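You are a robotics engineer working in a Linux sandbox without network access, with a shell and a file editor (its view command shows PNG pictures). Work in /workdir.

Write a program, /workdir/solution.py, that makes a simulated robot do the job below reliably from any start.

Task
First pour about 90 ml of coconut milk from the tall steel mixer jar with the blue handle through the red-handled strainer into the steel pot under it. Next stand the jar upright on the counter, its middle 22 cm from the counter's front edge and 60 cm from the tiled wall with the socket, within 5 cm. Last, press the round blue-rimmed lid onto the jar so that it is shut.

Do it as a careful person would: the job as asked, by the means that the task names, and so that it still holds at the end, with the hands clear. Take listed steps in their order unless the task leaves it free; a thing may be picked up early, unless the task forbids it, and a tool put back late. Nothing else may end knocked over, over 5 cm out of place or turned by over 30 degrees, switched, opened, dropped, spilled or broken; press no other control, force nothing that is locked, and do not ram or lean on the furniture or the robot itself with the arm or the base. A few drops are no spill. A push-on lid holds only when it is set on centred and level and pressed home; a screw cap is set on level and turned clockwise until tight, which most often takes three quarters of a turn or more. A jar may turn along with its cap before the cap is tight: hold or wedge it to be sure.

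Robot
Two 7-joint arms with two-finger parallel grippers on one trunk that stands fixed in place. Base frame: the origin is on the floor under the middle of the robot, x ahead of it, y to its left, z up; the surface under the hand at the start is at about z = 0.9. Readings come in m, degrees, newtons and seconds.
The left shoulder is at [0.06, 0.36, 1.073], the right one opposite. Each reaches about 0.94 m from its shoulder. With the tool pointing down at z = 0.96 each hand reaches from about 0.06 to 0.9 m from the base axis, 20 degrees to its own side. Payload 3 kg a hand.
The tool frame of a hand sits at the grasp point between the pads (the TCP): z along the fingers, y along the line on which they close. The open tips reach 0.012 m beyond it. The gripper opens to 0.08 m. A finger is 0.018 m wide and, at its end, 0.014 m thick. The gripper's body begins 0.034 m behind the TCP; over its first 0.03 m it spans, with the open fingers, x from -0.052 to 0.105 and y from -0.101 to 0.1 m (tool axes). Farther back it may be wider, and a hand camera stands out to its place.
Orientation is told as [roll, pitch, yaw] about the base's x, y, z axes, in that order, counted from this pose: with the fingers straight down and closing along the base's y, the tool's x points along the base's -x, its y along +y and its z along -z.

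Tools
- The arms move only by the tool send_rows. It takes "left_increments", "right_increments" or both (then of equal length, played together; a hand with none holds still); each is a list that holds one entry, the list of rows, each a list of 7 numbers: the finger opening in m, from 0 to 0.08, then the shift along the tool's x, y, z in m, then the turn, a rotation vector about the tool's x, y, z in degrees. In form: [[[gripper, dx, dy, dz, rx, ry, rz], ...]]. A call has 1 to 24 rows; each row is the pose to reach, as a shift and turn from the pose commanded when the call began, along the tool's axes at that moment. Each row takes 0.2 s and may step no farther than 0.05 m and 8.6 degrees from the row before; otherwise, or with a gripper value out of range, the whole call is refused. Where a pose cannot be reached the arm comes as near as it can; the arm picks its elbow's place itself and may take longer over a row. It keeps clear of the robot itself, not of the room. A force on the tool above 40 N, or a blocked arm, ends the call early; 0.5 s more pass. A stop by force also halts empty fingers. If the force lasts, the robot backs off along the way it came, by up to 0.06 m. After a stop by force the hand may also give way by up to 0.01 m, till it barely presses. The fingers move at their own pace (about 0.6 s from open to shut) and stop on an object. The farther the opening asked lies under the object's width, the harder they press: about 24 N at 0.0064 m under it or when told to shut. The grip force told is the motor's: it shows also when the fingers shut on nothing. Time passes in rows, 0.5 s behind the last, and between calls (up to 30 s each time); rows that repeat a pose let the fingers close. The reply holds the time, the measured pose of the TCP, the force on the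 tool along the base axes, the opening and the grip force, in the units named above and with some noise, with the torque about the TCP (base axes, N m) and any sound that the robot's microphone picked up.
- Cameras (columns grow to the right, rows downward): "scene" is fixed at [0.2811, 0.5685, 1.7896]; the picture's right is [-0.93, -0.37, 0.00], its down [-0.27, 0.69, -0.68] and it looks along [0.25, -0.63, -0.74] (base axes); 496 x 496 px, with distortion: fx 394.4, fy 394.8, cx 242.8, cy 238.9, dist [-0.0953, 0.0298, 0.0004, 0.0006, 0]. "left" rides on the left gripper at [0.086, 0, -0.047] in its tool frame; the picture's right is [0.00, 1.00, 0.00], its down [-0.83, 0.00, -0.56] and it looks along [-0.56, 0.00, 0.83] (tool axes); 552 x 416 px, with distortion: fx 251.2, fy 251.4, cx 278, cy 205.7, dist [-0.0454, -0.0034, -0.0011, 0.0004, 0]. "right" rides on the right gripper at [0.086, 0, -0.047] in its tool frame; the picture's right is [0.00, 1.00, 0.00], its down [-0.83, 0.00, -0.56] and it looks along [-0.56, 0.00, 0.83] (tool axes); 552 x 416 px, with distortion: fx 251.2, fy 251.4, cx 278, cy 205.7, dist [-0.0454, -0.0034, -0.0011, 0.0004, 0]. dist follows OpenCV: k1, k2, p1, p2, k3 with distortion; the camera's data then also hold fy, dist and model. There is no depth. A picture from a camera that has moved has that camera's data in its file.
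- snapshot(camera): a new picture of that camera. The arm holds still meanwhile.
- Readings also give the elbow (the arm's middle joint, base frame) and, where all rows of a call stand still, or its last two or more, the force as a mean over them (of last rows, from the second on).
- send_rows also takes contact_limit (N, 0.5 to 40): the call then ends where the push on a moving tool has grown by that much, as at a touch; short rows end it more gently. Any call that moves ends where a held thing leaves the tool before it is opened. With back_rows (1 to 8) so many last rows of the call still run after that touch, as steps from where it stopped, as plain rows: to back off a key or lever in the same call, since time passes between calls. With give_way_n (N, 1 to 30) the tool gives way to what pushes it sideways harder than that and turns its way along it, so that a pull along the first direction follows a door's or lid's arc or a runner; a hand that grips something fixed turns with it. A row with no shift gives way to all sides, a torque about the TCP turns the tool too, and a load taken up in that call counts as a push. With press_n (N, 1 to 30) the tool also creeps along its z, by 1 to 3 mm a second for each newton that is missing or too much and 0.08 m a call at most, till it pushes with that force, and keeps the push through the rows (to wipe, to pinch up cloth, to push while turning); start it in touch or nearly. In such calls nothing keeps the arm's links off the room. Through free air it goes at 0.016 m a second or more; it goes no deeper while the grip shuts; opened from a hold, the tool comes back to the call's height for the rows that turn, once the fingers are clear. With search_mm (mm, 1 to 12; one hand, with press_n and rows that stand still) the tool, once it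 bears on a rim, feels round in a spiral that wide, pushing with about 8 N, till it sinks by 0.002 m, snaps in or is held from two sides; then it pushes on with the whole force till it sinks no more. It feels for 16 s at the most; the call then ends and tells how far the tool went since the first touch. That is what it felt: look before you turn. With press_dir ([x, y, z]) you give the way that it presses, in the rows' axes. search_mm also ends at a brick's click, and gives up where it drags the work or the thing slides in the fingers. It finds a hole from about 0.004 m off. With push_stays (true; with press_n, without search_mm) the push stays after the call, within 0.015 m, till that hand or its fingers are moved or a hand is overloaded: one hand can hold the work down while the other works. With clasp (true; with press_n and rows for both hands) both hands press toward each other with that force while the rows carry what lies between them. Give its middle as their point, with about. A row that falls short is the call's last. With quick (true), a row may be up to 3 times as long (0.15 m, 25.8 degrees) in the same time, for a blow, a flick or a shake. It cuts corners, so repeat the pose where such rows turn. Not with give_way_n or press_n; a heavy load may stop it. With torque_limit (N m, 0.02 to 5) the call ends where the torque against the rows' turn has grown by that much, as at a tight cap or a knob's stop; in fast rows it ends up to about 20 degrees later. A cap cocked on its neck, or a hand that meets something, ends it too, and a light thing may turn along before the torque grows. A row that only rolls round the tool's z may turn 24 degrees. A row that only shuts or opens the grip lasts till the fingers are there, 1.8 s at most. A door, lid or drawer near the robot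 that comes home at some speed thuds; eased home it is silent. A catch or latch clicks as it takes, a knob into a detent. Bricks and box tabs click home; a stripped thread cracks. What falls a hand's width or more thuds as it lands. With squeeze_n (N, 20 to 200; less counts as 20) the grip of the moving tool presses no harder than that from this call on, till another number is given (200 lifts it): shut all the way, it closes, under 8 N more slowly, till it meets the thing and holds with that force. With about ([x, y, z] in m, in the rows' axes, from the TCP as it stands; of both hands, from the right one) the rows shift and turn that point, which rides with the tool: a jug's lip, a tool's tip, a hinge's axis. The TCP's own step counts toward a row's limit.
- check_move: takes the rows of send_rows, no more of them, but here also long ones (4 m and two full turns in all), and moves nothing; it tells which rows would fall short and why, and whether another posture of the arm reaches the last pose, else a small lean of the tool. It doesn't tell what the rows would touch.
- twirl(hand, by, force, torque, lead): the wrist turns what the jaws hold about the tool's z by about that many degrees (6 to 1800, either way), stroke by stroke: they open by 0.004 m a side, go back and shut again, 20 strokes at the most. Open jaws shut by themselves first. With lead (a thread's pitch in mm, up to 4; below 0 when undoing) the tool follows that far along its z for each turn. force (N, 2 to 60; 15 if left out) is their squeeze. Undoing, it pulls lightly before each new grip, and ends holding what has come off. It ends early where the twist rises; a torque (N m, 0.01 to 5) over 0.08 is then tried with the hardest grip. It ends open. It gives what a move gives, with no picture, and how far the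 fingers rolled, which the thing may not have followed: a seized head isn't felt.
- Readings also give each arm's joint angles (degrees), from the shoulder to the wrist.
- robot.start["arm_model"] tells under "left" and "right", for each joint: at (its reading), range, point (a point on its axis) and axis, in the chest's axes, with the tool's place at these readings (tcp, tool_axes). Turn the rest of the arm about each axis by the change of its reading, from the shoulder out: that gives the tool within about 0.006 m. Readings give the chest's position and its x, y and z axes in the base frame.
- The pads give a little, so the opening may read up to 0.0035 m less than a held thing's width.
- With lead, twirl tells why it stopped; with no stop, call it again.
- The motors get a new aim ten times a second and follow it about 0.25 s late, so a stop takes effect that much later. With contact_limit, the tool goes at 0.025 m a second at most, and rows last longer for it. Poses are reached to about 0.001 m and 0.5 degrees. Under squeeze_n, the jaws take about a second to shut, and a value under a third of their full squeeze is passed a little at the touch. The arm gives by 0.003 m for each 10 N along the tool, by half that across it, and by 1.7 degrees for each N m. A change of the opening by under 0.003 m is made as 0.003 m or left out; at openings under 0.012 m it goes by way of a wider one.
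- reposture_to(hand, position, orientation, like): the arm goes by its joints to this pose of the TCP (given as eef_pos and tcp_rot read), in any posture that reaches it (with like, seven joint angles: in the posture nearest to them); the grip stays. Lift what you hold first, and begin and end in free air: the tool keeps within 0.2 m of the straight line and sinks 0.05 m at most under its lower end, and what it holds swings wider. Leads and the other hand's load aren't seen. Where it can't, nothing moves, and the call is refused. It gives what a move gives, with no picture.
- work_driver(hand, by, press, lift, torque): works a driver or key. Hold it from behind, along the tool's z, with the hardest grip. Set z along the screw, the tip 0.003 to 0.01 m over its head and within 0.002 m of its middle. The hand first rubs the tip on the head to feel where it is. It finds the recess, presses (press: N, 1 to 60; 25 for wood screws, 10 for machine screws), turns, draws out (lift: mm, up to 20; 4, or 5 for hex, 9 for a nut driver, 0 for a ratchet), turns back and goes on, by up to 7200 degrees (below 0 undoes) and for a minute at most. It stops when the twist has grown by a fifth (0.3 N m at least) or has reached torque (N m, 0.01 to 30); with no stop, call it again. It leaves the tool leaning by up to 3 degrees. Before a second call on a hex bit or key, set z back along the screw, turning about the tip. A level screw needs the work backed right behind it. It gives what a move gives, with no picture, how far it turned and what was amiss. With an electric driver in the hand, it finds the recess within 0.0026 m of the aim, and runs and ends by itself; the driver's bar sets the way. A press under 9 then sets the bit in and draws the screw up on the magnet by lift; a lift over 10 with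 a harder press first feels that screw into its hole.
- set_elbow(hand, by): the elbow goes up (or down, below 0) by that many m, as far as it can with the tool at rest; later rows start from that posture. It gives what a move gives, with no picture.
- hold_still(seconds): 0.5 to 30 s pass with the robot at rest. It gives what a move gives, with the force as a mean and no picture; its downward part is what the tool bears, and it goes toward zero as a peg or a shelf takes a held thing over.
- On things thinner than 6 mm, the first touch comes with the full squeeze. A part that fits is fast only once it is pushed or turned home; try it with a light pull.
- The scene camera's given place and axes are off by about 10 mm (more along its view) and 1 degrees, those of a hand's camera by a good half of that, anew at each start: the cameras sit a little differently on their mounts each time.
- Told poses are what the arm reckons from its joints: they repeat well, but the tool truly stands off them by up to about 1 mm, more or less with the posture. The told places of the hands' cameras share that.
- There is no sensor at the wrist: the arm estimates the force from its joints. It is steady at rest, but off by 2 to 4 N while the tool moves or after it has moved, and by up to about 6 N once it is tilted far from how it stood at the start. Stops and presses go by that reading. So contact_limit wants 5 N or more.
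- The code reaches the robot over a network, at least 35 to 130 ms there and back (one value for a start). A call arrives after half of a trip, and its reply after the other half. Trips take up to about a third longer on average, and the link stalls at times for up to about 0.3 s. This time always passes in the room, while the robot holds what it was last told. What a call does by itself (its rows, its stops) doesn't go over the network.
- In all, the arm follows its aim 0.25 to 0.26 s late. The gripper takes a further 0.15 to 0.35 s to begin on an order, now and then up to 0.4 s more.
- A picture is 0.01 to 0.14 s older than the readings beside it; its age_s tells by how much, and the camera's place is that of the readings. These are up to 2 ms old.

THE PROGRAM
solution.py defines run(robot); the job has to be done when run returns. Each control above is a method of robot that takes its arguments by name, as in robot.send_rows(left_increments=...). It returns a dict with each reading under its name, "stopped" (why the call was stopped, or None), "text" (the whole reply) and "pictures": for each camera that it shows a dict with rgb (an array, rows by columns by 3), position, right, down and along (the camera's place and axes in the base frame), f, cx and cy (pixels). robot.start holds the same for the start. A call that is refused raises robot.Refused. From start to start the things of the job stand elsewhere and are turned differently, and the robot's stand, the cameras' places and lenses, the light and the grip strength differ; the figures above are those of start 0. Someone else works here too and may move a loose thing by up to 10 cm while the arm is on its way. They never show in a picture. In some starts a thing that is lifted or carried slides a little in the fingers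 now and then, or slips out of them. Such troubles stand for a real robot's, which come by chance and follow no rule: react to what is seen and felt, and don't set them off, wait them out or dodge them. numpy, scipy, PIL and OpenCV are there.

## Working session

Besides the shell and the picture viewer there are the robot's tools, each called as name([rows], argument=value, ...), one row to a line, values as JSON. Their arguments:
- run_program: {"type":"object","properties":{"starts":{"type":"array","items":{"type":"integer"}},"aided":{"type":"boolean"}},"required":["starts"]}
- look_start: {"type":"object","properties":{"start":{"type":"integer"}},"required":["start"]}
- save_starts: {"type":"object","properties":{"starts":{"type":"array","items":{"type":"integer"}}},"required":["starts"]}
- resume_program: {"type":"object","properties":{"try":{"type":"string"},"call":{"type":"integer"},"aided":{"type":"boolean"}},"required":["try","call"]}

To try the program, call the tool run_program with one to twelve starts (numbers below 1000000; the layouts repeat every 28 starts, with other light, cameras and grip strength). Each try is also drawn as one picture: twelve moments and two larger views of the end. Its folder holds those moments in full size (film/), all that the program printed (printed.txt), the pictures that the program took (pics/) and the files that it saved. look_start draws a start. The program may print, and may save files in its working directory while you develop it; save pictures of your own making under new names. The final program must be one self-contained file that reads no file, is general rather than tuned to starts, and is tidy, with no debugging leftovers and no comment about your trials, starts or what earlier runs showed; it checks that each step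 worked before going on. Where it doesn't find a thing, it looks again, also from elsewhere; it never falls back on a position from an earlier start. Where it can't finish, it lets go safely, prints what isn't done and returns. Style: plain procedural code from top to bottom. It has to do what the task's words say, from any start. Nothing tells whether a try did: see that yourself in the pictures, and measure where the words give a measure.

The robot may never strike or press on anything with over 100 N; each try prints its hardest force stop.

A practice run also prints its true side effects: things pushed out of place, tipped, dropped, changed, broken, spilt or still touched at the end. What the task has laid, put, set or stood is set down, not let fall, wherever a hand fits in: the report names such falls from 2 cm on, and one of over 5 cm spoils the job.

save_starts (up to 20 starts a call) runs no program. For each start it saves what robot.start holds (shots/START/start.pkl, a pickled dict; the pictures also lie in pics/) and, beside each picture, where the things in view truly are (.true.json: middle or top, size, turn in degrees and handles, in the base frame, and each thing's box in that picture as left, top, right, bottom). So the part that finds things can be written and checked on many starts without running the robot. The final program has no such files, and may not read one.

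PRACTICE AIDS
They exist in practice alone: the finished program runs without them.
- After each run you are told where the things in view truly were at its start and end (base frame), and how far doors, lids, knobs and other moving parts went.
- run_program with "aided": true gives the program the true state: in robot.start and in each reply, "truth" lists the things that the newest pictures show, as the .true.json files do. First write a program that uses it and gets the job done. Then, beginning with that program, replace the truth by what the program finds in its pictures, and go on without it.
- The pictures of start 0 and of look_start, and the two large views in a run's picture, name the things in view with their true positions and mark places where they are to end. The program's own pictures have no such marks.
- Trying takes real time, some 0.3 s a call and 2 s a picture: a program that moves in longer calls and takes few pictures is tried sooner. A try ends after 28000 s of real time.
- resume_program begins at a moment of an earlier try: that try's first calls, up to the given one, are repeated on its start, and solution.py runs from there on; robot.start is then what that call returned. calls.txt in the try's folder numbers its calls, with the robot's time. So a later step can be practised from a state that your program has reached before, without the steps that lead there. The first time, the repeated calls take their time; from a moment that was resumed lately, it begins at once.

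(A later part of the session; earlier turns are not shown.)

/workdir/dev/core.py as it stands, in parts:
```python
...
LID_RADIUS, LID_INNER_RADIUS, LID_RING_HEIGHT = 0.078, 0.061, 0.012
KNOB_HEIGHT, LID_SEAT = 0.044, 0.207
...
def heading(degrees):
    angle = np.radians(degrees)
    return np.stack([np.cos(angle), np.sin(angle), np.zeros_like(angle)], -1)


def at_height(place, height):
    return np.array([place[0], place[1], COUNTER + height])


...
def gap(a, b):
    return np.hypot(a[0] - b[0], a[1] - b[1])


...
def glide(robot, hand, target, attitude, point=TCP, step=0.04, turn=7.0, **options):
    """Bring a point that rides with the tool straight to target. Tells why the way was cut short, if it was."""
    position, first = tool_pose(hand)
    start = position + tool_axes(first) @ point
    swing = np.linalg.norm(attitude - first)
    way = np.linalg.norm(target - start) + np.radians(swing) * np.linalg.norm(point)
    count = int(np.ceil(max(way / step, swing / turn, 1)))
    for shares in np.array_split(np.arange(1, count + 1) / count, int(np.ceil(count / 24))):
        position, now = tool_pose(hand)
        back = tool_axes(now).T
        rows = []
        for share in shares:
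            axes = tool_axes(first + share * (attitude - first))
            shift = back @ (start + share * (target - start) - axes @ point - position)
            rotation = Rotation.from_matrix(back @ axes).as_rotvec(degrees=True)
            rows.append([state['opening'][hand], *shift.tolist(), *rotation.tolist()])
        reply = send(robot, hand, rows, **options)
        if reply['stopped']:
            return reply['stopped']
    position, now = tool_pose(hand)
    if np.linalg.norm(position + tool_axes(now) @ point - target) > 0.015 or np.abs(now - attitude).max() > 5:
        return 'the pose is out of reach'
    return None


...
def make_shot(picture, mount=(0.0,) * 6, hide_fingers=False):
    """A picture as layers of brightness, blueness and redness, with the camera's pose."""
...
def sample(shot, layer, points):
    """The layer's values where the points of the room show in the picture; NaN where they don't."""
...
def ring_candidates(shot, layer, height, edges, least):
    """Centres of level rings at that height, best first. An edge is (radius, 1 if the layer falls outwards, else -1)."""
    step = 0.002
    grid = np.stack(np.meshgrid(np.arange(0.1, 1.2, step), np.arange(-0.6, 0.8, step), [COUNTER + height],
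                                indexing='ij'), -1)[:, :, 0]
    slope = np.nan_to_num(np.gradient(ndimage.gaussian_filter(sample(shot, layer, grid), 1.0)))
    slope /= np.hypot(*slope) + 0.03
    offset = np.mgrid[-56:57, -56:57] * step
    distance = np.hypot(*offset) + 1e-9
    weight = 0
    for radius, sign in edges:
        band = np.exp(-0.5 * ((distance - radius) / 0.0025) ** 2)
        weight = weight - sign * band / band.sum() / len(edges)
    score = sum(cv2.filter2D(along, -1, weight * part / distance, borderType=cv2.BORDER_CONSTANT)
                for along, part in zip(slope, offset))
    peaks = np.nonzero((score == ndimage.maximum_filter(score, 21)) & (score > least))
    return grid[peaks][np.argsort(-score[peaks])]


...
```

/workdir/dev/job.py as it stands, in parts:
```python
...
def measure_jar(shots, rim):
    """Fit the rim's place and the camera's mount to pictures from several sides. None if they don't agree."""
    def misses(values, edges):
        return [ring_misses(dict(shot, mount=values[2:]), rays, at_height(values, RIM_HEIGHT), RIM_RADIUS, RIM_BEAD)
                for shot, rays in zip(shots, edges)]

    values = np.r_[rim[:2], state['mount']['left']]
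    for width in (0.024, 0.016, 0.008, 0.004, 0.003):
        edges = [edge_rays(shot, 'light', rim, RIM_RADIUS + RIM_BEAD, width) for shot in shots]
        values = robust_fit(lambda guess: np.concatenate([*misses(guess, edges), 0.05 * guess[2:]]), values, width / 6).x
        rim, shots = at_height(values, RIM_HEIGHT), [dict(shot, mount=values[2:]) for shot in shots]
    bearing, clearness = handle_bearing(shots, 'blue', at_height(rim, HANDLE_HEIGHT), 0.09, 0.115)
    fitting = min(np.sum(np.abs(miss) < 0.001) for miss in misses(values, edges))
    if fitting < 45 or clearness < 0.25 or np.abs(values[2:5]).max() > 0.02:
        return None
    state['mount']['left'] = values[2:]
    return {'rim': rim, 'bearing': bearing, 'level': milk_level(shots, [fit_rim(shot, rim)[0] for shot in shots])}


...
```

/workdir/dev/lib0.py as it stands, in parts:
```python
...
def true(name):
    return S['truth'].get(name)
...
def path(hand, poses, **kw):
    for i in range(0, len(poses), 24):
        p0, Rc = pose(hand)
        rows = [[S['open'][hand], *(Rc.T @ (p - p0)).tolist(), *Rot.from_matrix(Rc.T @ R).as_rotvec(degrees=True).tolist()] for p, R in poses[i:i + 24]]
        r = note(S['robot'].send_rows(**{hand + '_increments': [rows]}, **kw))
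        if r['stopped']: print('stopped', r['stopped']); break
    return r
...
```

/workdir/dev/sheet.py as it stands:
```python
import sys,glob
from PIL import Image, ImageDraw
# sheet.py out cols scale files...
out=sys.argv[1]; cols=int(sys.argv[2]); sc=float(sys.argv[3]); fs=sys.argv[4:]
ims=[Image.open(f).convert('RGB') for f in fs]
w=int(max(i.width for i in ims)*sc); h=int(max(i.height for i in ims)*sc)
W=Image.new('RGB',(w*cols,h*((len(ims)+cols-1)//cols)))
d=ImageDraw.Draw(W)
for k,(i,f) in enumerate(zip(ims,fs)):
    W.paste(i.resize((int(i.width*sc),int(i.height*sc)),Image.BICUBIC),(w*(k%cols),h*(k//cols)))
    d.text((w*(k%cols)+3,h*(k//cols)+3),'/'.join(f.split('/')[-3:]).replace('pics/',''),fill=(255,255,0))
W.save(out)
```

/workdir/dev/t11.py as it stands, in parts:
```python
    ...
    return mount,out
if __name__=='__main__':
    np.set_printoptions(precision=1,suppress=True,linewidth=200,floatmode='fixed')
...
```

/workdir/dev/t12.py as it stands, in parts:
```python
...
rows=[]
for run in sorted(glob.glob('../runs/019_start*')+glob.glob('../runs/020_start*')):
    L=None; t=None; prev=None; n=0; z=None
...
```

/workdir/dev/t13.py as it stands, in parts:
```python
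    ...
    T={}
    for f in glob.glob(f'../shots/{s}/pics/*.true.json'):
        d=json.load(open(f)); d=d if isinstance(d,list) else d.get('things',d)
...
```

run_program(starts=[2,21,13,5,11,15,25,17])

```text
start 2: the program ran to its end; ended at 218 s after 156 calls; force stops 0; side effects: none; picture: runs/022_start2/film.png
truly, at the start (base frame, m): mixer jar middle [0.429, -0.006, 1.008], turned -109.0 degrees; steel pot middle [0.813, 0.161, 0.95], turned -90.0 degrees; black granite counter top [0.7, 0.1, 0.9], turned -90.0 degrees; steel tumbler middle [0.644, -0.287, 0.953], turned -90.0 degrees; chilli paste bowl middle [0.535, 0.297, 0.918], turned -90.0 degrees; square bowl middle [0.641, 0.317, 0.932], turned -78.0 degrees; mixer jar lid middle [0.36, 0.2, 0.925], turned -90.0 degrees; square plate middle [0.596, 0.356, 0.908], turned -85.0 degrees; strainer middle [0.747, 0.106, 0.976], turned -139.0 degrees; mixer speed dial middle [0.824, -0.156, 0.989], turned to -0.0 degrees (shut 0.0, open 105.0); peeled garlic clove middle [0.51, -0.428, 0.908]; garlic bowl middle [0.52, -0.43, 0.912], turned -90.0 degrees; peeled garlic clove middle [0.53, -0.431, 0.908]; coconut pulp middle [0.811, 0.16, 0.967]; mixer coupler middle [0.928, -0.202, 1.084], turned to -0.0 degrees (shut 0.0, open 360.0); mixer cord middle [0.797, -0.323, 0.918]
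truly, at the end (base frame, m): mixer jar middle [0.437, -0.096, 1.008], turned 40.0 degrees; steel pot middle [0.813, 0.161, 0.95], turned -90.0 degrees; black granite counter top [0.7, 0.1, 0.9], turned -90.0 degrees; mixer jar lid middle [0.418, -0.112, 1.132], turned -89.0 degrees; mixer plug middle [0.56, -0.673, 1.11], turned -180.0 degrees; peeled garlic clove middle [0.51, -0.428, 0.908]; garlic bowl middle [0.52, -0.43, 0.912], turned -90.0 degrees; peeled garlic clove middle [0.53, -0.431, 0.908]; steel tumbler middle [0.644, -0.287, 0.953], turned -90.0 degrees
truly, parts that move: mixer speed dial turns from 0 (shut) to 105 (open) degrees: -0 at the start, -0 to -0 on the way, -0 at the end; mixer coupler turns from 0 (shut) to 360 (open) degrees: -0 at the start, -0 to -0 on the way, -0 at the end; socket switch turns from -8 (shut) to 8 (open) degrees: 8 at the start, 8 to 8 on the way, 8 at the end; mixer reset button slides from 0 (shut) to 3 (open) mm: -0 at the start, -0 to -0 on the way, -0 at the end

start 21: the program ran to its end; ended at 200 s after 153 calls; force stops 0; side effects: none; picture: runs/022_start21/film.png
truly, at the start (base frame, m): mixer jar middle [0.407, 0.07, 1.008], turned 12.0 degrees; steel pot middle [0.813, 0.211, 0.95], turned -90.0 degrees; black granite counter top [0.7, 0.15, 0.9], turned -90.0 degrees; steel tumbler middle [0.644, -0.237, 0.953], turned -90.0 degrees; mixer jar lid middle [0.36, 0.25, 0.925], turned -90.0 degrees; chilli paste bowl middle [0.535, 0.347, 0.918], turned -90.0 degrees; mixer speed dial middle [0.824, -0.106, 0.989], turned to -0.0 degrees (shut 0.0, open 105.0); square bowl middle [0.641, 0.367, 0.932], turned -78.0 degrees; mixer coupler middle [0.928, -0.152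, 1.084], turned to -0.0 degrees (shut 0.0, open 360.0); square plate middle [0.596, 0.406, 0.908], turned -85.0 degrees; peeled garlic clove middle [0.51, -0.378, 0.908]; garlic bowl middle [0.52, -0.38, 0.912], turned -90.0 degrees; peeled garlic clove middle [0.53, -0.381, 0.908]; mixer cord middle [0.797, -0.273, 0.918]
truly, at the end (base frame, m): mixer jar middle [0.438, -0.034, 1.008], turned 40.0 degrees; steel pot middle [0.813, 0.211, 0.95], turned -90.0 degrees; black granite counter top [0.7, 0.15, 0.9], turned -90.0 degrees; mixer jar lid middle [0.419, -0.051, 1.132], turned -90.0 degrees; socket switch middle [0.482, -0.63, 1.109], turned to 8.0 degrees (shut -8.0, open 8.0); mixer plug middle [0.56, -0.623, 1.11], turned -180.0 degrees; peeled garlic clove middle [0.51, -0.378, 0.908]; garlic bowl middle [0.52, -0.38, 0.912], turned -90.0 degrees; peeled garlic clove middle [0.53, -0.381, 0.908]; top right counter unit drawer middle [0.453, -0.395, 0.779], slid to 0.0 (shut 0.0, open 0.475); steel tumbler middle [0.644, -0.237, 0.953], turned -90.0 degrees
truly, parts that move: mixer speed dial turns from 0 (shut) to 105 (open) degrees: -0 at the start, -0 to -0 on the way, -0 at the end; mixer coupler turns from 0 (shut) to 360 (open) degrees: -0 at the start, -0 to -0 on the way, -0 at the end; top right counter unit drawer slides from 0 (shut) to 475 (open) mm: 0 at the start, 0 to 0 on the way, 0 at the end; socket switch turns from -8 (shut) to 8 (open) degrees: 8 at the start, 8 to 8 on the way, 8 at the end; mixer reset button slides from 0 (shut) to 3 (open) mm: -0 at the start, -0 to -0 on the way, -0 at the end; left counter cupboard door turns from 0 (shut) to 108 (open) degrees: 0 at the start, 0 to 0 on the way, 0 at the end

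start 13: the program ran to its end; ended at 213 s after 156 calls; force stops 0; side effects: none; picture: runs/022_start13/film.png
truly, at the start (base frame, m): mixer jar middle [0.41, -0.022, 1.008], turned -109.0 degrees; steel pot middle [0.813, 0.161, 0.95], turned -90.0 degrees; black granite counter top [0.7, 0.1, 0.9], turned -90.0 degrees; chilli paste bowl middle [0.535, 0.297, 0.918], turned -90.0 degrees; square bowl middle [0.641, 0.317, 0.932], turned -78.0 degrees; square plate middle [0.596, 0.356, 0.908], turned -85.0 degrees; strainer middle [0.747, 0.106, 0.976], turned -139.0 degrees; mixer jar lid middle [0.36, 0.2, 0.925], turned -90.0 degrees; steel tumbler middle [0.644, -0.287, 0.953], turned -90.0 degrees
truly, at the end (base frame, m): mixer jar middle [0.441, -0.081, 1.008], turned 40.0 degrees; steel pot middle [0.813, 0.161, 0.95], turned -90.0 degrees; black granite counter top [0.7, 0.1, 0.9], turned -90.0 degrees; mixer jar lid middle [0.422, -0.097, 1.132], turned -90.0 degrees; socket switch middle [0.482, -0.68, 1.109], turned to 8.0 degrees (shut -8.0, open 8.0); peeled garlic clove middle [0.51, -0.428, 0.908]; mixer plug middle [0.56, -0.673, 1.11], turned -180.0 degrees; garlic bowl middle [0.52, -0.43, 0.912], turned -90.0 degrees; peeled garlic clove middle [0.53, -0.431, 0.908]; steel tumbler middle [0.644, -0.287, 0.953], turned -90.0 degrees
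truly, parts that move: socket switch turns from -8 (shut) to 8 (open) degrees: 8 at the start, 8 to 8 on the way, 8 at the end; mixer speed dial turns from 0 (shut) to 105 (open) degrees: -0 at the start, -0 to -0 on the way, -0 at the end; mixer reset button slides from 0 (shut) to 3 (open) mm: -0 at the start, -0 to -0 on the way, -0 at the end; mixer coupler turns from 0 (shut) to 360 (open) degrees: -0 at the start, -0 to -0 on the way, -0 at the end

start 5: the program ran to its end; ended at 267 s after 201 calls; force stops 0; side effects: none; picture: runs/022_start5/film.png
truly, at the start (base frame, m): mixer jar middle [0.393, 0.017, 1.008], turned -171.0 degrees; steel pot middle [0.813, 0.161, 0.95], turned -90.0 degrees; black granite counter top [0.7, 0.1, 0.9], turned -90.0 degrees; steel tumbler middle [0.644, -0.287, 0.953], turned -90.0 degrees; chilli paste bowl middle [0.535, 0.297, 0.918], turned -90.0 degrees; square bowl middle [0.641, 0.317, 0.932], turned -79.0 degrees; mixer speed dial middle [0.824, -0.156, 0.989], turned to -0.0 degrees (shut 0.0, open 105.0); strainer middle [0.747, 0.106, 0.976], turned -139.0 degrees; square plate middle [0.596, 0.356, 0.908], turned -85.0 degrees; mixer coupler middle [0.928, -0.202, 1.084], turned to -0.0 degrees (shut 0.0, open 360.0); mixer jar lid middle [0.36, 0.2, 0.925], turned -90.0 degrees; coconut pulp middle [0.811, 0.16, 0.967]; mixer reset button middle [0.89, -0.096, 0.986], slid to -0.0 (shut 0.0, open 0.003); mixer cord middle [0.797, -0.323, 0.918]; peeled garlic clove middle [0.53, -0.431, 0.908]; garlic bowl middle [0.52, -0.43, 0.912], turned -90.0 degrees
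truly, at the end (base frame, m): mixer jar middle [0.44, -0.082, 1.008], turned 40.0 degrees; steel pot middle [0.813, 0.161, 0.95], turned -90.0 degrees; black granite counter top [0.7, 0.1, 0.9], turned -90.0 degrees; mixer jar lid middle [0.421, -0.098, 1.132], turned -90.0 degrees; mixer plug middle [0.56, -0.673, 1.11], turned 180.0 degrees; peeled garlic clove middle [0.51, -0.428, 0.908]; garlic bowl middle [0.52, -0.43, 0.912], turned -90.0 degrees; peeled garlic clove middle [0.53, -0.431, 0.908]; top right counter unit drawer middle [0.453, -0.445, 0.779], slid to 0.0 (shut 0.0, open 0.475); steel tumbler middle [0.644, -0.287, 0.953], turned -90.0 degrees
truly, parts that move: mixer speed dial turns from 0 (shut) to 105 (open) degrees: -0 at the start, -0 to -0 on the way, -0 at the end; mixer coupler turns from 0 (shut) to 360 (open) degrees: -0 at the start, -0 to -0 on the way, -0 at the end; mixer reset button slides from 0 (shut) to 3 (open) mm: -0 at the start, -0 to -0 on the way, -0 at the end; top right counter unit drawer slides from 0 (shut) to 475 (open) mm: 0 at the start, 0 to 0 on the way, 0 at the end; socket switch turns from -8 (shut) to 8 (open) degrees: 8 at the start, 8 to 8 on the way, 8 at the end; left counter cupboard door turns from 0 (shut) to 108 (open) degrees: 0 at the start, 0 to 0 on the way, 0 at the end

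start 11: the program ran to its end; ended at 201 s after 146 calls; force stops 0; side effects: none; picture: runs/022_start11/film.png
truly, at the start (base frame, m): mixer jar middle [0.409, -0.02, 1.008], turned -53.0 degrees; steel pot middle [0.813, 0.161, 0.95], turned -90.0 degrees; black granite counter top [0.7, 0.1, 0.9], turned -90.0 degrees; square bowl middle [0.641, 0.317, 0.932], turned -78.0 degrees; chilli paste bowl middle [0.535, 0.297, 0.918], turned -90.0 degrees; strainer middle [0.747, 0.106, 0.976], turned -139.0 degrees; square plate middle [0.596, 0.356, 0.908], turned -85.0 degrees; steel tumbler middle [0.644, -0.287, 0.953], turned -90.0 degrees; coconut pulp middle [0.811, 0.16, 0.967]; mixer jar lid middle [0.36, 0.2, 0.925], turned -90.0 degrees; peeled garlic clove middle [0.51, -0.428, 0.908]; garlic bowl middle [0.52, -0.43, 0.912], turned -90.0 degrees; peeled garlic clove middle [0.53, -0.431, 0.908]
truly, at the end (base frame, m): mixer jar middle [0.439, -0.087, 1.008], turned 41.0 degrees; steel pot middle [0.813, 0.161, 0.95], turned -90.0 degrees; black granite counter top [0.7, 0.1, 0.9], turned -90.0 degrees; socket switch middle [0.482, -0.68, 1.109], turned to 8.0 degrees (shut -8.0, open 8.0); mixer plug middle [0.56, -0.673, 1.11], turned -180.0 degrees; peeled garlic clove middle [0.51, -0.428, 0.908]; garlic bowl middle [0.52, -0.43, 0.912], turned -90.0 degrees; peeled garlic clove middle [0.53, -0.431, 0.908]; mixer jar lid middle [0.36, 0.2, 0.925], turned -90.0 degrees; chilli paste bowl middle [0.535, 0.297, 0.918], turned -90.0 degrees; steel tumbler middle [0.644, -0.287, 0.953], turned -90.0 degrees
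truly, parts that move: socket switch turns from -8 (shut) to 8 (open) degrees: 8 at the start, 8 to 8 on the way, 8 at the end; mixer speed dial turns from 0 (shut) to 105 (open) degrees: -0 at the start, -0 to -0 on the way, -0 at the end; mixer reset button slides from 0 (shut) to 3 (open) mm: -0 at the start, -0 to -0 on the way, -0 at the end; mixer coupler turns from 0 (shut) to 360 (open) degrees: -0 at the start, -0 to -0 on the way, -0 at the end
Not done: shutting the jar (the lid is nowhere to be seen).

start 15: the program ran to its end; ended at 287 s after 201 calls; force stops 0; side effects: none; picture: runs/022_start15/film.png
truly, at the start (base frame, m): mixer jar middle [0.428, -0.021, 1.008], turned 172.0 degrees; steel pot middle [0.813, 0.161, 0.95], turned -90.0 degrees; black granite counter top [0.7, 0.1, 0.9], turned -90.0 degrees; steel tumbler middle [0.644, -0.287, 0.953], turned -90.0 degrees; chilli paste bowl middle [0.535, 0.297, 0.918], turned -90.0 degrees; mixer jar lid middle [0.36, 0.2, 0.925], turned -90.0 degrees; square bowl middle [0.641, 0.317, 0.932], turned -78.0 degrees; mixer speed dial middle [0.824, -0.156, 0.989], turned to -0.0 degrees (shut 0.0, open 105.0); jar safety pin middle [0.893, -0.17, 1.079], slid to -0.0 (shut 0.0, open 0.004); square plate middle [0.596, 0.356, 0.908], turned -85.0 degrees; strainer middle [0.747, 0.106, 0.976], turned -139.0 degrees; mixer coupler middle [0.928, -0.202, 1.084], turned to -0.0 degrees (shut 0.0, open 360.0); mixer reset button middle [0.89, -0.096, 0.986], slid to -0.0 (shut 0.0, open 0.003); peeled garlic clove middle [0.51, -0.428, 0.908]; garlic bowl middle [0.52, -0.43, 0.912], turned -90.0 degrees; peeled garlic clove middle [0.53, -0.431, 0.908]
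truly, at the end (base frame, m): mixer jar middle [0.443, -0.094, 1.008], turned 40.0 degrees; steel pot middle [0.813, 0.161, 0.95], turned -90.0 degrees; black granite counter top [0.7, 0.1, 0.9], turned -90.0 degrees; mixer jar lid middle [0.424, -0.11, 1.132], turned -89.0 degrees; mixer plug middle [0.56, -0.673, 1.11], turned -180.0 degrees; peeled garlic clove middle [0.51, -0.428, 0.908]; garlic bowl middle [0.52, -0.43, 0.912], turned -90.0 degrees; peeled garlic clove middle [0.53, -0.431, 0.908]; steel tumbler middle [0.644, -0.287, 0.953], turned -90.0 degrees
truly, parts that move: mixer speed dial turns from 0 (shut) to 105 (open) degrees: -0 at the start, -0 to -0 on the way, -0 at the end; jar safety pin slides from 0 (shut) to 4 (open) mm: -0 at the start, -0 to -0 on the way, -0 at the end; mixer coupler turns from 0 (shut) to 360 (open) degrees: -0 at the start, -0 to -0 on the way, -0 at the end; mixer reset button slides from 0 (shut) to 3 (open) mm: -0 at the start, -0 to -0 on the way, -0 at the end; socket switch turns from -8 (shut) to 8 (open) degrees: 8 at the start, 8 to 8 on the way, 8 at the end

start 25: the program ran to its end; ended at 215 s after 157 calls; force stops 0; side effects: none; picture: runs/022_start25/film.png
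truly, at the start (base frame, m): mixer jar middle [0.419, -0.02, 1.008], turned -87.0 degrees; steel pot middle [0.813, 0.161, 0.95], turned -90.0 degrees; black granite counter top [0.7, 0.1, 0.9], turned -90.0 degrees; steel tumbler middle [0.644, -0.287, 0.953], turned -90.0 degrees; mixer speed dial middle [0.824, -0.156, 0.989], turned to -0.0 degrees (shut 0.0, open 105.0); chilli paste bowl middle [0.535, 0.297, 0.918], turned -90.0 degrees; mixer jar lid middle [0.36, 0.2, 0.925], turned -90.0 degrees
truly, at the end (base frame, m): mixer jar middle [0.442, -0.084, 1.008], turned 40.0 degrees; steel pot middle [0.813, 0.161, 0.95], turned -90.0 degrees; black granite counter top [0.7, 0.1, 0.9], turned -90.0 degrees; mixer jar lid middle [0.423, -0.1, 1.132], turned -90.0 degrees; socket switch middle [0.482, -0.68, 1.109], turned to 8.0 degrees (shut -8.0, open 8.0); mixer plug middle [0.56, -0.673, 1.11], turned -180.0 degrees; peeled garlic clove middle [0.51, -0.428, 0.908]; garlic bowl middle [0.52, -0.43, 0.912], turned -90.0 degrees; peeled garlic clove middle [0.53, -0.431, 0.908]; top right counter unit drawer middle [0.453, -0.445, 0.779], slid to 0.0 (shut 0.0, open 0.475); steel tumbler middle [0.644, -0.287, 0.953], turned -90.0 degrees
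truly, parts that move: mixer speed dial turns from 0 (shut) to 105 (open) degrees: -0 at the start, -0 to -0 on the way, -0 at the end; top right counter unit drawer slides from 0 (shut) to 475 (open) mm: 0 at the start, 0 to 0 on the way, 0 at the end; socket switch turns from -8 (shut) to 8 (open) degrees: 8 at the start, 8 to 8 on the way, 8 at the end; mixer reset button slides from 0 (shut) to 3 (open) mm: -0 at the start, -0 to -0 on the way, -0 at the end; mixer coupler turns from 0 (shut) to 360 (open) degrees: -0 at the start, -0 to -0 on the way, -0 at the end; left counter cupboard door turns from 0 (shut) to 108 (open) degrees: 0 at the start, 0 to 0 on the way, 0 at the end

start 17: the program ran to its end; ended at 223 s after 166 calls; force stops 0; side effects: none; picture: runs/022_start17/film.png
truly, at the start (base frame, m): mixer jar middle [0.425, -0.023, 1.008], turned -115.0 degrees; steel pot middle [0.813, 0.161, 0.95], turned -90.0 degrees; black granite counter top [0.7, 0.1, 0.9], turned -90.0 degrees; steel tumbler middle [0.644, -0.287, 0.953], turned -90.0 degrees; jar safety pin middle [0.892, -0.17, 1.079], slid to -0.0 (shut 0.0, open 0.004); mixer speed dial middle [0.824, -0.156, 0.989], turned to -0.0 degrees (shut 0.0, open 105.0); mixer coupler middle [0.928, -0.202, 1.084], turned to -0.0 degrees (shut 0.0, open 360.0); peeled garlic clove middle [0.53, -0.431, 0.908]; garlic bowl middle [0.52, -0.43, 0.912], turned -90.0 degrees; peeled garlic clove middle [0.51, -0.428, 0.908]; mixer cord middle [0.797, -0.323, 0.918]; mixer jar lid middle [0.36, 0.2, 0.925], turned -90.0 degrees; mixer reset button middle [0.89, -0.096, 0.986], slid to -0.0 (shut 0.0, open 0.003); mixer grinder middle [0.928, -0.202, 1.0], turned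 -132.0 degrees
truly, at the end (base frame, m): mixer jar middle [0.441, -0.088, 1.008], turned 40.0 degrees; steel pot middle [0.813, 0.161, 0.95], turned -90.0 degrees; black granite counter top [0.7, 0.1, 0.9], turned -90.0 degrees; mixer jar lid middle [0.422, -0.104, 1.132], turned -90.0 degrees; mixer plug middle [0.56, -0.673, 1.11], turned 180.0 degrees; peeled garlic clove middle [0.51, -0.428, 0.908]; garlic bowl middle [0.52, -0.43, 0.912], turned -90.0 degrees; peeled garlic clove middle [0.53, -0.431, 0.908]; steel tumbler middle [0.644, -0.287, 0.953], turned -90.0 degrees
truly, parts that move: jar safety pin slides from 0 (shut) to 4 (open) mm: -0 at the start, -0 to -0 on the way, -0 at the end; mixer speed dial turns from 0 (shut) to 105 (open) degrees: -0 at the start, -0 to -0 on the way, -0 at the end; mixer coupler turns from 0 (shut) to 360 (open) degrees: -0 at the start, -0 to -0 on the way, -0 at the end; mixer reset button slides from 0 (shut) to 3 (open) mm: -0 at the start, -0 to -0 on the way, -0 at the end; socket switch turns from -8 (shut) to 8 (open) degrees: 8 at the start, 8 to 8 on the way, 8 at the end
```

```bash
cd /workdir; for s in 2 21 13 5 11 15 25 17; do echo == $s; grep "measure_jar\|tilt_to\|RAISED\|left the\|strainer_moved\|seat_lid\|reach\|press_n\|take_jar None" runs/022_start$s/log.txt | sed "s/'rim': //; s/'bearing': //; s/'side.*'lean'//; s/\['press_n.*//" | cut -c1-130; done; tail -5 runs/022_start11/log.txt; python dev/sheet.py /tmp/a.png 3 0.9 $(ls runs/022_start11/pics/*_left.png | tail -6)
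```

```text
== 2
33 measure_jar ({[0.43711, 0.01716, 1.1135], 251.2327, 'level': 0.05864}, [1.6, 6.0, -3.4, -7.2, -3.7, 4.4])
78 strainer_moved False
89 strainer_moved False
118 tilt_to (True, 'goal 81.21 got 81.44', {: 1.944, 'stripe': [0.019, 0.0]}, [30.1, 31.0, -26.9, 90.2, -28.1, -22.4, -51.8])
166 measure_jar ({[0.41887, -0.11206, 1.1135], 39.78043, 'level': 0.05125}, [1.7, 6.1, -3.2, -4.8, -4.4, 2.6])
209 send (None, None, [0.4186, -0.1119, 1.1521], 0.0336, 
211 send (None, 'snap', [0.4189, -0.112, 1.1508], 0.0336, 
211 seat_lid True
== 21
29 measure_jar ({[0.38263, 0.06494, 1.1135], 12.20779, 'level': 0.05973}, [4.9, -10.0, 1.2, -7.7, 2.3, 2.1])
68 strainer_moved False
77 strainer_moved False
105 tilt_to (True, 'goal 80.52 got 80.50', {: 1.397, 'stripe': [0.02, -0.001]}, [22.8, 27.8, -19.4, 94.5, -19.6, -22.1, -64.0])
149 measure_jar ({[0.41925, -0.0501, 1.1135], 39.43818, 'level': 0.05248}, [4.9, -9.7, 1.0, -6.5, 1.0, 4.4])
191 send (None, None, [0.4189, -0.0501, 1.1524], 0.0334, 
193 send (None, 'snap', [0.4194, -0.0505, 1.1514], 0.0334, 
193 seat_lid True
== 13
31 measure_jar ({[0.41761, 0.00187, 1.1135], 251.09972, 'level': 0.05799}, [-2.9, -0.4, 1.3, 8.6, 0.5, 5.6])
75 strainer_moved False
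87 strainer_moved False
115 tilt_to (True, 'goal 81.65 got 81.43', {: 0.734, 'stripe': [0.019, -0.001]}, [36.2, 34.0, -36.9, 88.7, -31.4, -24.7, -42.8])
161 measure_jar ({[0.42217, -0.09575, 1.1135], 39.54344, 'level': 0.04889}, [-3.2, -0.5, 1.2, 7.8, 2.8, 5.7])
203 send (None, None, [0.4216, -0.0959, 1.1522], 0.0336, 
206 send (None, 'snap', [0.4213, -0.0954, 1.1515], 0.0336, 
206 seat_lid True
== 5
30 measure_jar ({[0.41903, 0.02081, 1.1135], 188.82867, 'level': 0.06031}, [2.8, -5.4, 5.8, -0.4, -5.2, -2.7])
94 measure_jar ({[0.4183, 0.0204, 1.1135], 251.23103, 'level': 0.06018}, [2.8, -5.2, 5.7, -1.2, -4.6, -2.8])
134 strainer_moved False
144 strainer_moved False
171 tilt_to (True, 'goal 80.17 got 80.16', {: 1.062, 'stripe': [0.019, 0.002]}, [-39.4, 56.8, 79.2, 81.8, -128.2, 23.7, -14.3])
216 measure_jar ({[0.42129, -0.09784, 1.1135], 39.17998, 'level': 0.05335}, [3.0, -4.9, 5.6, -0.5, -6.0, -4.0])
258 send (None, None, [0.421, -0.098, 1.1525], 0.0336, 
260 send (None, 'snap', [0.4209, -0.0978, 1.1514], 0.0336, 
260 seat_lid True
== 11
32 measure_jar ({[0.39354, -0.00035, 1.1135], 307.45354, 'level': 0.05754}, [-3.1, -1.9, -4.6, 22.7, 3.2, -8.0])
74 strainer_moved False
84 strainer_moved False
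113 tilt_to (True, 'goal 81.97 got 81.76', {: 3.163, 'stripe': [0.018, 0.0]}, [30.8, 30.8, -28.8, 89.6, -33.3, -21.6, -46.1])
161 measure_jar ({[0.42036, -0.10366, 1.1135], 40.35788, 'level': 0.04724}, [-2.8, -2.6, -4.5, 20.1, 1.9, -7.8])
197 find RAISED Trouble('the lid is nowhere to be seen')
== 15
31 measure_jar ({[0.4535, -0.02405, 1.1135], 171.92004, 'level': 0.05841}, [4.9, 3.9, -0.7, -6.1, 1.8, 6.7])
99 measure_jar ({[0.45335, -0.02355, 1.1135], 250.69124, 'level': 0.05852}, [4.7, 4.1, -0.7, -7.0, 2.1, 8.0])
140 strainer_moved False
152 strainer_moved False
183 tilt_to (True, 'goal 81.37 got 81.17', {: 2.465, 'stripe': [0.019, -0.001]}, [36.2, 34.5, -39.9, 85.1, -45.0, -23.2, -28.2])
232 measure_jar ({[0.42422, -0.10877, 1.1135], 39.31234, 'level': 0.04901}, [4.6, 4.2, -0.7, -5.7, 1.7, 8.6])
277 send (None, None, [0.4241, -0.109, 1.1523], 0.0336, 
280 send (None, 'snap', [0.4242, -0.1092, 1.1513], 0.0336, 
280 seat_lid True
== 25
30 measure_jar ({[0.41806, 0.00437, 1.1135], 272.87317, 'level': 0.05855}, [1.2, -7.6, -11.9, 13.7, 1.6, 16.4])
72 strainer_moved False
84 strainer_moved False
114 tilt_to (True, 'goal 81.27 got 81.57', {: 0.365, 'stripe': [0.018, -0.002]}, [25.3, 30.6, -17.0, 91.6, -12.7, -23.6, -70.3])
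161 measure_jar ({[0.4233, -0.10083, 1.1135], 39.84584, 'level': 0.04902}, [1.0, -7.4, -11.9, 15.0, 2.1, 18.8])
204 send (None, None, [0.4236, -0.1011, 1.1523], 0.0334, 
207 send (None, 'snap', [0.4233, -0.101, 1.1502], 0.0334, 
207 seat_lid True
== 17
30 measure_jar ({[0.43593, -0.00026, 1.1135], 245.54943, 'level': 0.05982}, [-2.8, -3.2, -2.0, -7.8, 0.7, 0.7])
76 strainer_moved False
86 strainer_moved False
127 tilt_to (True, 'goal 80.47 got 80.69', {: 0.686, 'stripe': [0.019, 0.002]}, [30.8, 31.9, -28.1, 89.0, -28.4, -22.5, -50.3])
172 measure_jar ({[0.42222, -0.10313, 1.1135], 39.61255, 'level': 0.05224}, [-2.4, -2.3, -2.0, -2.3, -0.9, 0.7])
214 send (None, None, [0.4216, -0.1033, 1.1525], 0.0337, 
217 send (None, 'snap', [0.4215, -0.1032, 1.1517], 0.0337, 
217 seat_lid True
138 read_stripe (3.05, [18.5, 0.0], 0.0571, [-49.7, -0.2, -3.4])
138 lower_jar None
144 find ('jar', [0.418, -0.104, 1.1135])
161 measure_jar ({'rim': [0.42036, -0.10366, 1.1135], 'bearing': 40.35788, 'level': 0.04724}, [-2.8, -2.6, -4.5, 20.1, 1.9, -7.8])
197 find RAISED Trouble('the lid is nowhere to be seen')
```

View /tmp/a.png

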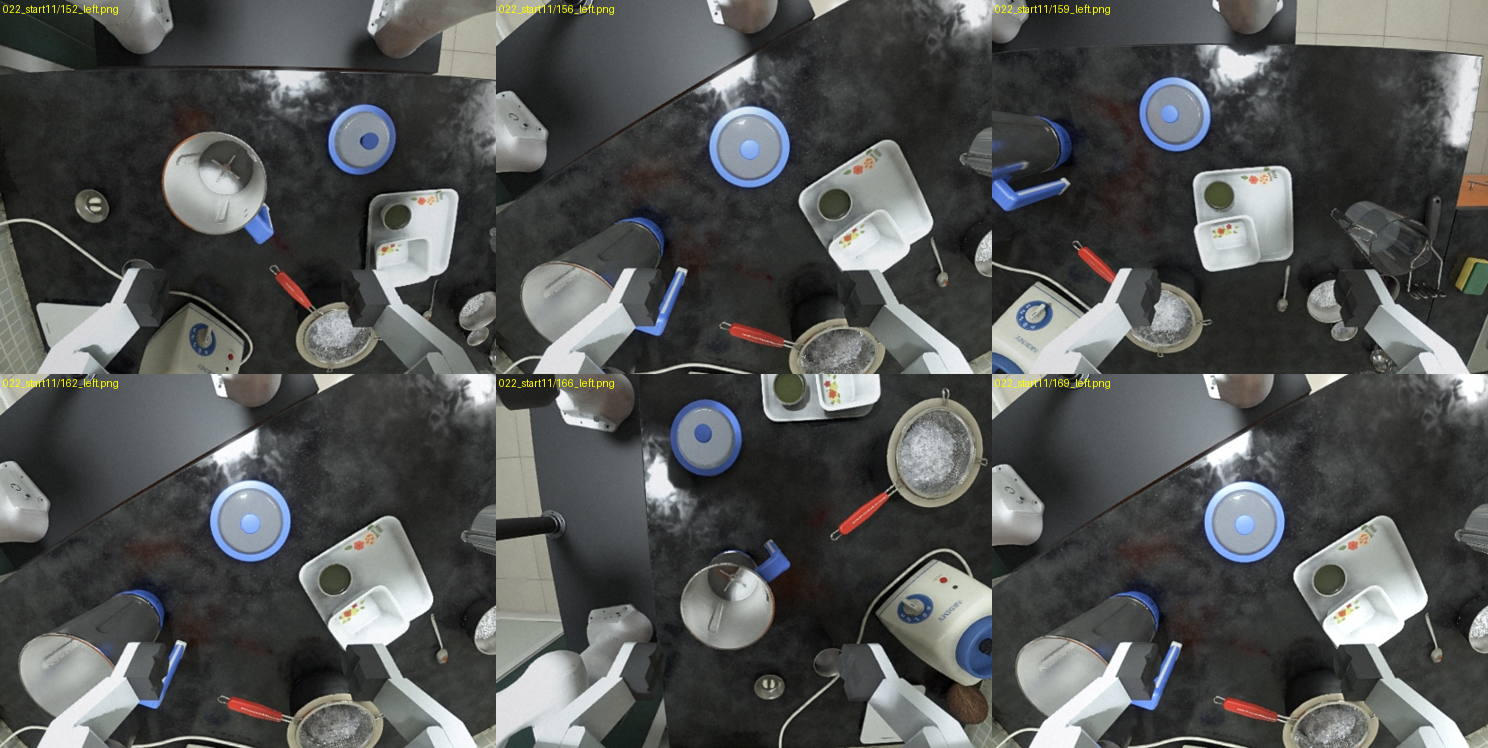

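```bash
cd /workdir/dev; cat > t15.py <<'EOF'
import re, glob, json, sys, os, numpy as np
from multiprocessing import Pool
src=open('core.py').read().replace("return grid[peaks][np.argsort(-score[peaks])]","return np.c_[grid[peaks],score[peaks]][np.argsort(-score[peaks])]").replace("+ 0.03\n    offset","+ SOFT[0]\n    offset")
SOFT=[0.03]
exec(src)
from PIL import Image
def load(path):
    d=json.load(open(path.replace('.png','.json'))); d['rgb']=np.array(Image.open(path).convert('RGB'))
    return make_shot(d,np.zeros(6),True)
def work(a):
    run,p,lid=a
    s=load(p); out=[]
    # is the lid wholly in view?
    ring=at_height(lid,0.012)+0.08*heading(np.arange(0,360,10.))
    vis=np.isfinite(sample(s,'blue',ring)).mean()
    for soft in (0.03,0.015,0.008):
        SOFT[0]=soft
        c=ring_candidates(s,'blue',LID_RING_HEIGHT,[(LID_RADIUS,1),(LID_INNER_RADIUS,-1)],0.1)
        c2=ring_candidates(s,'blue',LID_RING_HEIGHT+LID_SEAT,[(LID_RADIUS,1),(LID_INNER_RADIUS,-1)],0.1)
        good=[x[3] for x in c if gap(x,lid)<0.025]; bad=[x[3] for x in c if gap(x,lid)>0.025]+[x[3] for x in c2]
        out+=[max(good,default=0),max(bad,default=0)]
    return run,p[-12:-9],vis,s['place'][2],out
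if __name__=='__main__':
    jobs=[]
    for run in sorted(glob.glob('../runs/022_start*')+glob.glob('../runs/020_start*')):
        s=run.split('start')[1]
        T={t['name']:t for f in glob.glob(f'../shots/{s}/pics/*.true.json') for t in json.load(open(f))['things']}
        lid=np.array(T['mixer jar lid']['centre'])
        ps=sorted(glob.glob(run+'/pics/*_left.png'))
        n=0
        for p in ps[:-1]:
            d=json.load(open(p.replace('.png','.json')))
            if d['position'][2]>1.335 and d['along'][2]<-0.9 and (gap(d['position'],lid)<0.06 or n<3): jobs.append((run,p,lid)); n+=1
    print(len(jobs),os.cpu_count())
    for r in Pool(4).map(work,jobs): print(r[0][8:],r[1],'vis %.2f z %.2f'%r[2:4],np.round(r[4],2))
EOF
OMP_NUM_THREADS=1 python t15.py
```

```text
70 2
020_start10 013 vis 1.00 z 1.42 [0.7  0.11 0.82 0.15 0.89 0.19]
020_start10 016 vis 0.94 z 1.35 [0.69 0.1  0.8  0.13 0.87 0.16]
020_start10 036 vis 1.00 z 1.38 [0.72 0.19 0.83 0.22 0.89 0.24]
020_start10 332 vis 1.00 z 1.35 [0.67 0.21 0.79 0.25 0.87 0.27]
020_start13 013 vis 1.00 z 1.42 [0.61 0.13 0.74 0.16 0.83 0.19]
020_start13 016 vis 0.78 z 1.35 [0.55 0.   0.65 0.12 0.72 0.15]
020_start13 038 vis 1.00 z 1.38 [0.58 0.18 0.7  0.21 0.78 0.23]
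020_start16 013 vis 1.00 z 1.42 [0.66 0.11 0.78 0.13 0.86 0.15]
020_start16 016 vis 0.81 z 1.35 [0.57 0.12 0.67 0.15 0.74 0.18]
020_start16 037 vis 1.00 z 1.38 [0.65 0.2  0.78 0.24 0.86 0.26]
020_start16 330 vis 1.00 z 1.35 [0.68 0.21 0.8  0.25 0.88 0.27]
020_start19 012 vis 1.00 z 1.42 [0.53 0.17 0.66 0.21 0.75 0.23]
020_start19 016 vis 1.00 z 1.35 [0.58 0.12 0.7  0.16 0.79 0.19]
020_start19 037 vis 1.00 z 1.38 [0.52 0.11 0.63 0.14 0.71 0.16]
020_start19 040 vis 1.00 z 1.42 [0.54 0.17 0.67 0.21 0.76 0.23]
020_start19 141 vis 1.00 z 1.42 [0.56 0.24 0.68 0.3  0.77 0.34]
020_start19 239 vis 1.00 z 1.42 [0.49 0.24 0.62 0.29 0.7  0.33]
020_start19 333 vis 1.00 z 1.42 [0.53 0.24 0.67 0.29 0.76 0.33]
020_start19 337 vis 1.00 z 1.35 [0.56 0.11 0.69 0.15 0.78 0.18]
020_start2 013 vis 1.00 z 1.42 [0.61 0.12 0.74 0.14 0.82 0.17]
020_start2 016 vis 0.83 z 1.35 [0.52 0.13 0.62 0.15 0.68 0.17]
020_start2 037 vis 1.00 z 1.38 [0.64 0.21 0.76 0.24 0.84 0.27]
020_start21 013 vis 1.00 z 1.42 [0.64 0.   0.77 0.12 0.85 0.15]
020_start21 016 vis 1.00 z 1.35 [0.63 0.   0.75 0.12 0.82 0.15]
020_start21 037 vis 1.00 z 1.38 [0.59 0.21 0.72 0.25 0.81 0.28]
020_start21 339 vis 1.00 z 1.35 [0.55 0.19 0.67 0.23 0.76 0.26]
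020_start21 381 vis 1.00 z 1.35 [0.53 0.19 0.65 0.23 0.73 0.26]
020_start21 442 vis 1.00 z 1.35 [0.5  0.2  0.63 0.24 0.72 0.27]
020_start21 501 vis 1.00 z 1.35 [0.5  0.2  0.62 0.24 0.7  0.26]
020_start4 013 vis 1.00 z 1.42 [0.52 0.12 0.65 0.16 0.74 0.19]
020_start4 016 vis 0.67 z 1.35 [0.39 0.   0.46 0.12 0.51 0.15]
020_start4 036 vis 1.00 z 1.38 [0.53 0.16 0.65 0.19 0.73 0.22]
020_start4 382 vis 1.00 z 1.35 [0.61 0.19 0.74 0.22 0.83 0.25]
020_start9 013 vis 1.00 z 1.42 [0.57 0.13 0.7  0.17 0.78 0.2 ]
020_start9 016 vis 0.78 z 1.35 [0.47 0.11 0.56 0.15 0.61 0.18]
020_start9 037 vis 1.00 z 1.38 [0.53 0.18 0.64 0.21 0.72 0.24]
020_start9 386 vis 1.00 z 1.35 [0.65 0.17 0.78 0.21 0.86 0.23]
022_start11 013 vis 1.00 z 1.42 [0.5  0.11 0.61 0.15 0.69 0.18]
022_start11 016 vis 0.86 z 1.35 [0.67 0.11 0.78 0.14 0.85 0.17]
022_start11 038 vis 1.00 z 1.38 [0.46 0.18 0.58 0.22 0.68 0.25]
022_start11 156 vis 1.00 z 1.35 [0.35 0.15 0.45 0.19 0.52 0.21]
022_start11 162 vis 1.00 z 1.35 [0.36 0.16 0.45 0.19 0.52 0.21]
022_start13 013 vis 1.00 z 1.42 [0.61 0.13 0.74 0.17 0.82 0.2 ]
022_start13 016 vis 0.78 z 1.35 [0.54 0.   0.63 0.13 0.7  0.16]
022_start13 037 vis 1.00 z 1.38 [0.59 0.17 0.7  0.2  0.78 0.23]
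022_start13 151 vis 1.00 z 1.35 [0.66 0.17 0.79 0.2  0.87 0.22]
022_start15 013 vis 1.00 z 1.42 [0.64 0.13 0.77 0.16 0.85 0.18]
022_start15 016 vis 0.64 z 1.35 [0.39 0.1  0.46 0.13 0.5  0.16]
022_start15 038 vis 1.00 z 1.38 [0.63 0.17 0.74 0.21 0.82 0.25]
022_start15 204 vis 1.00 z 1.35 [0.63 0.17 0.75 0.21 0.84 0.23]
022_start17 012 vis 1.00 z 1.42 [0.58 0.13 0.71 0.17 0.79 0.22]
022_start17 016 vis 0.75 z 1.35 [0.48 0.   0.57 0.13 0.63 0.16]
022_start17 037 vis 1.00 z 1.38 [0.58 0.18 0.7  0.21 0.78 0.24]
022_start17 161 vis 1.00 z 1.35 [0.67 0.18 0.79 0.21 0.87 0.24]
022_start2 013 vis 1.00 z 1.42 [0.61 0.12 0.74 0.15 0.82 0.18]
022_start2 017 vis 0.81 z 1.35 [0.51 0.13 0.6  0.16 0.66 0.2 ]
022_start2 038 vis 1.00 z 1.38 [0.64 0.21 0.75 0.24 0.83 0.27]
022_start2 151 vis 1.00 z 1.35 [0.69 0.18 0.81 0.22 0.89 0.24]
022_start21 013 vis 1.00 z 1.42 [0.64 0.   0.76 0.12 0.85 0.15]
022_start21 016 vis 1.00 z 1.35 [0.63 0.   0.75 0.12 0.83 0.15]
022_start21 036 vis 1.00 z 1.38 [0.6  0.21 0.73 0.25 0.82 0.28]
022_start21 147 vis 1.00 z 1.35 [0.58 0.2  0.7  0.24 0.79 0.26]
022_start25 013 vis 1.00 z 1.42 [0.64 0.12 0.77 0.15 0.84 0.18]
022_start25 016 vis 0.78 z 1.35 [0.63 0.1  0.74 0.14 0.81 0.17]
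022_start25 037 vis 1.00 z 1.38 [0.64 0.18 0.76 0.22 0.83 0.24]
022_start25 153 vis 1.00 z 1.35 [0.69 0.15 0.81 0.19 0.88 0.21]
022_start5 013 vis 1.00 z 1.42 [0.48 0.11 0.59 0.15 0.68 0.18]
022_start5 016 vis 0.83 z 1.35 [0.5  0.12 0.61 0.16 0.68 0.19]
022_start5 037 vis 1.00 z 1.38 [0.44 0.2  0.55 0.24 0.63 0.27]
022_start5 201 vis 1.00 z 1.35 [0.58 0.16 0.71 0.2  0.8  0.21]
```

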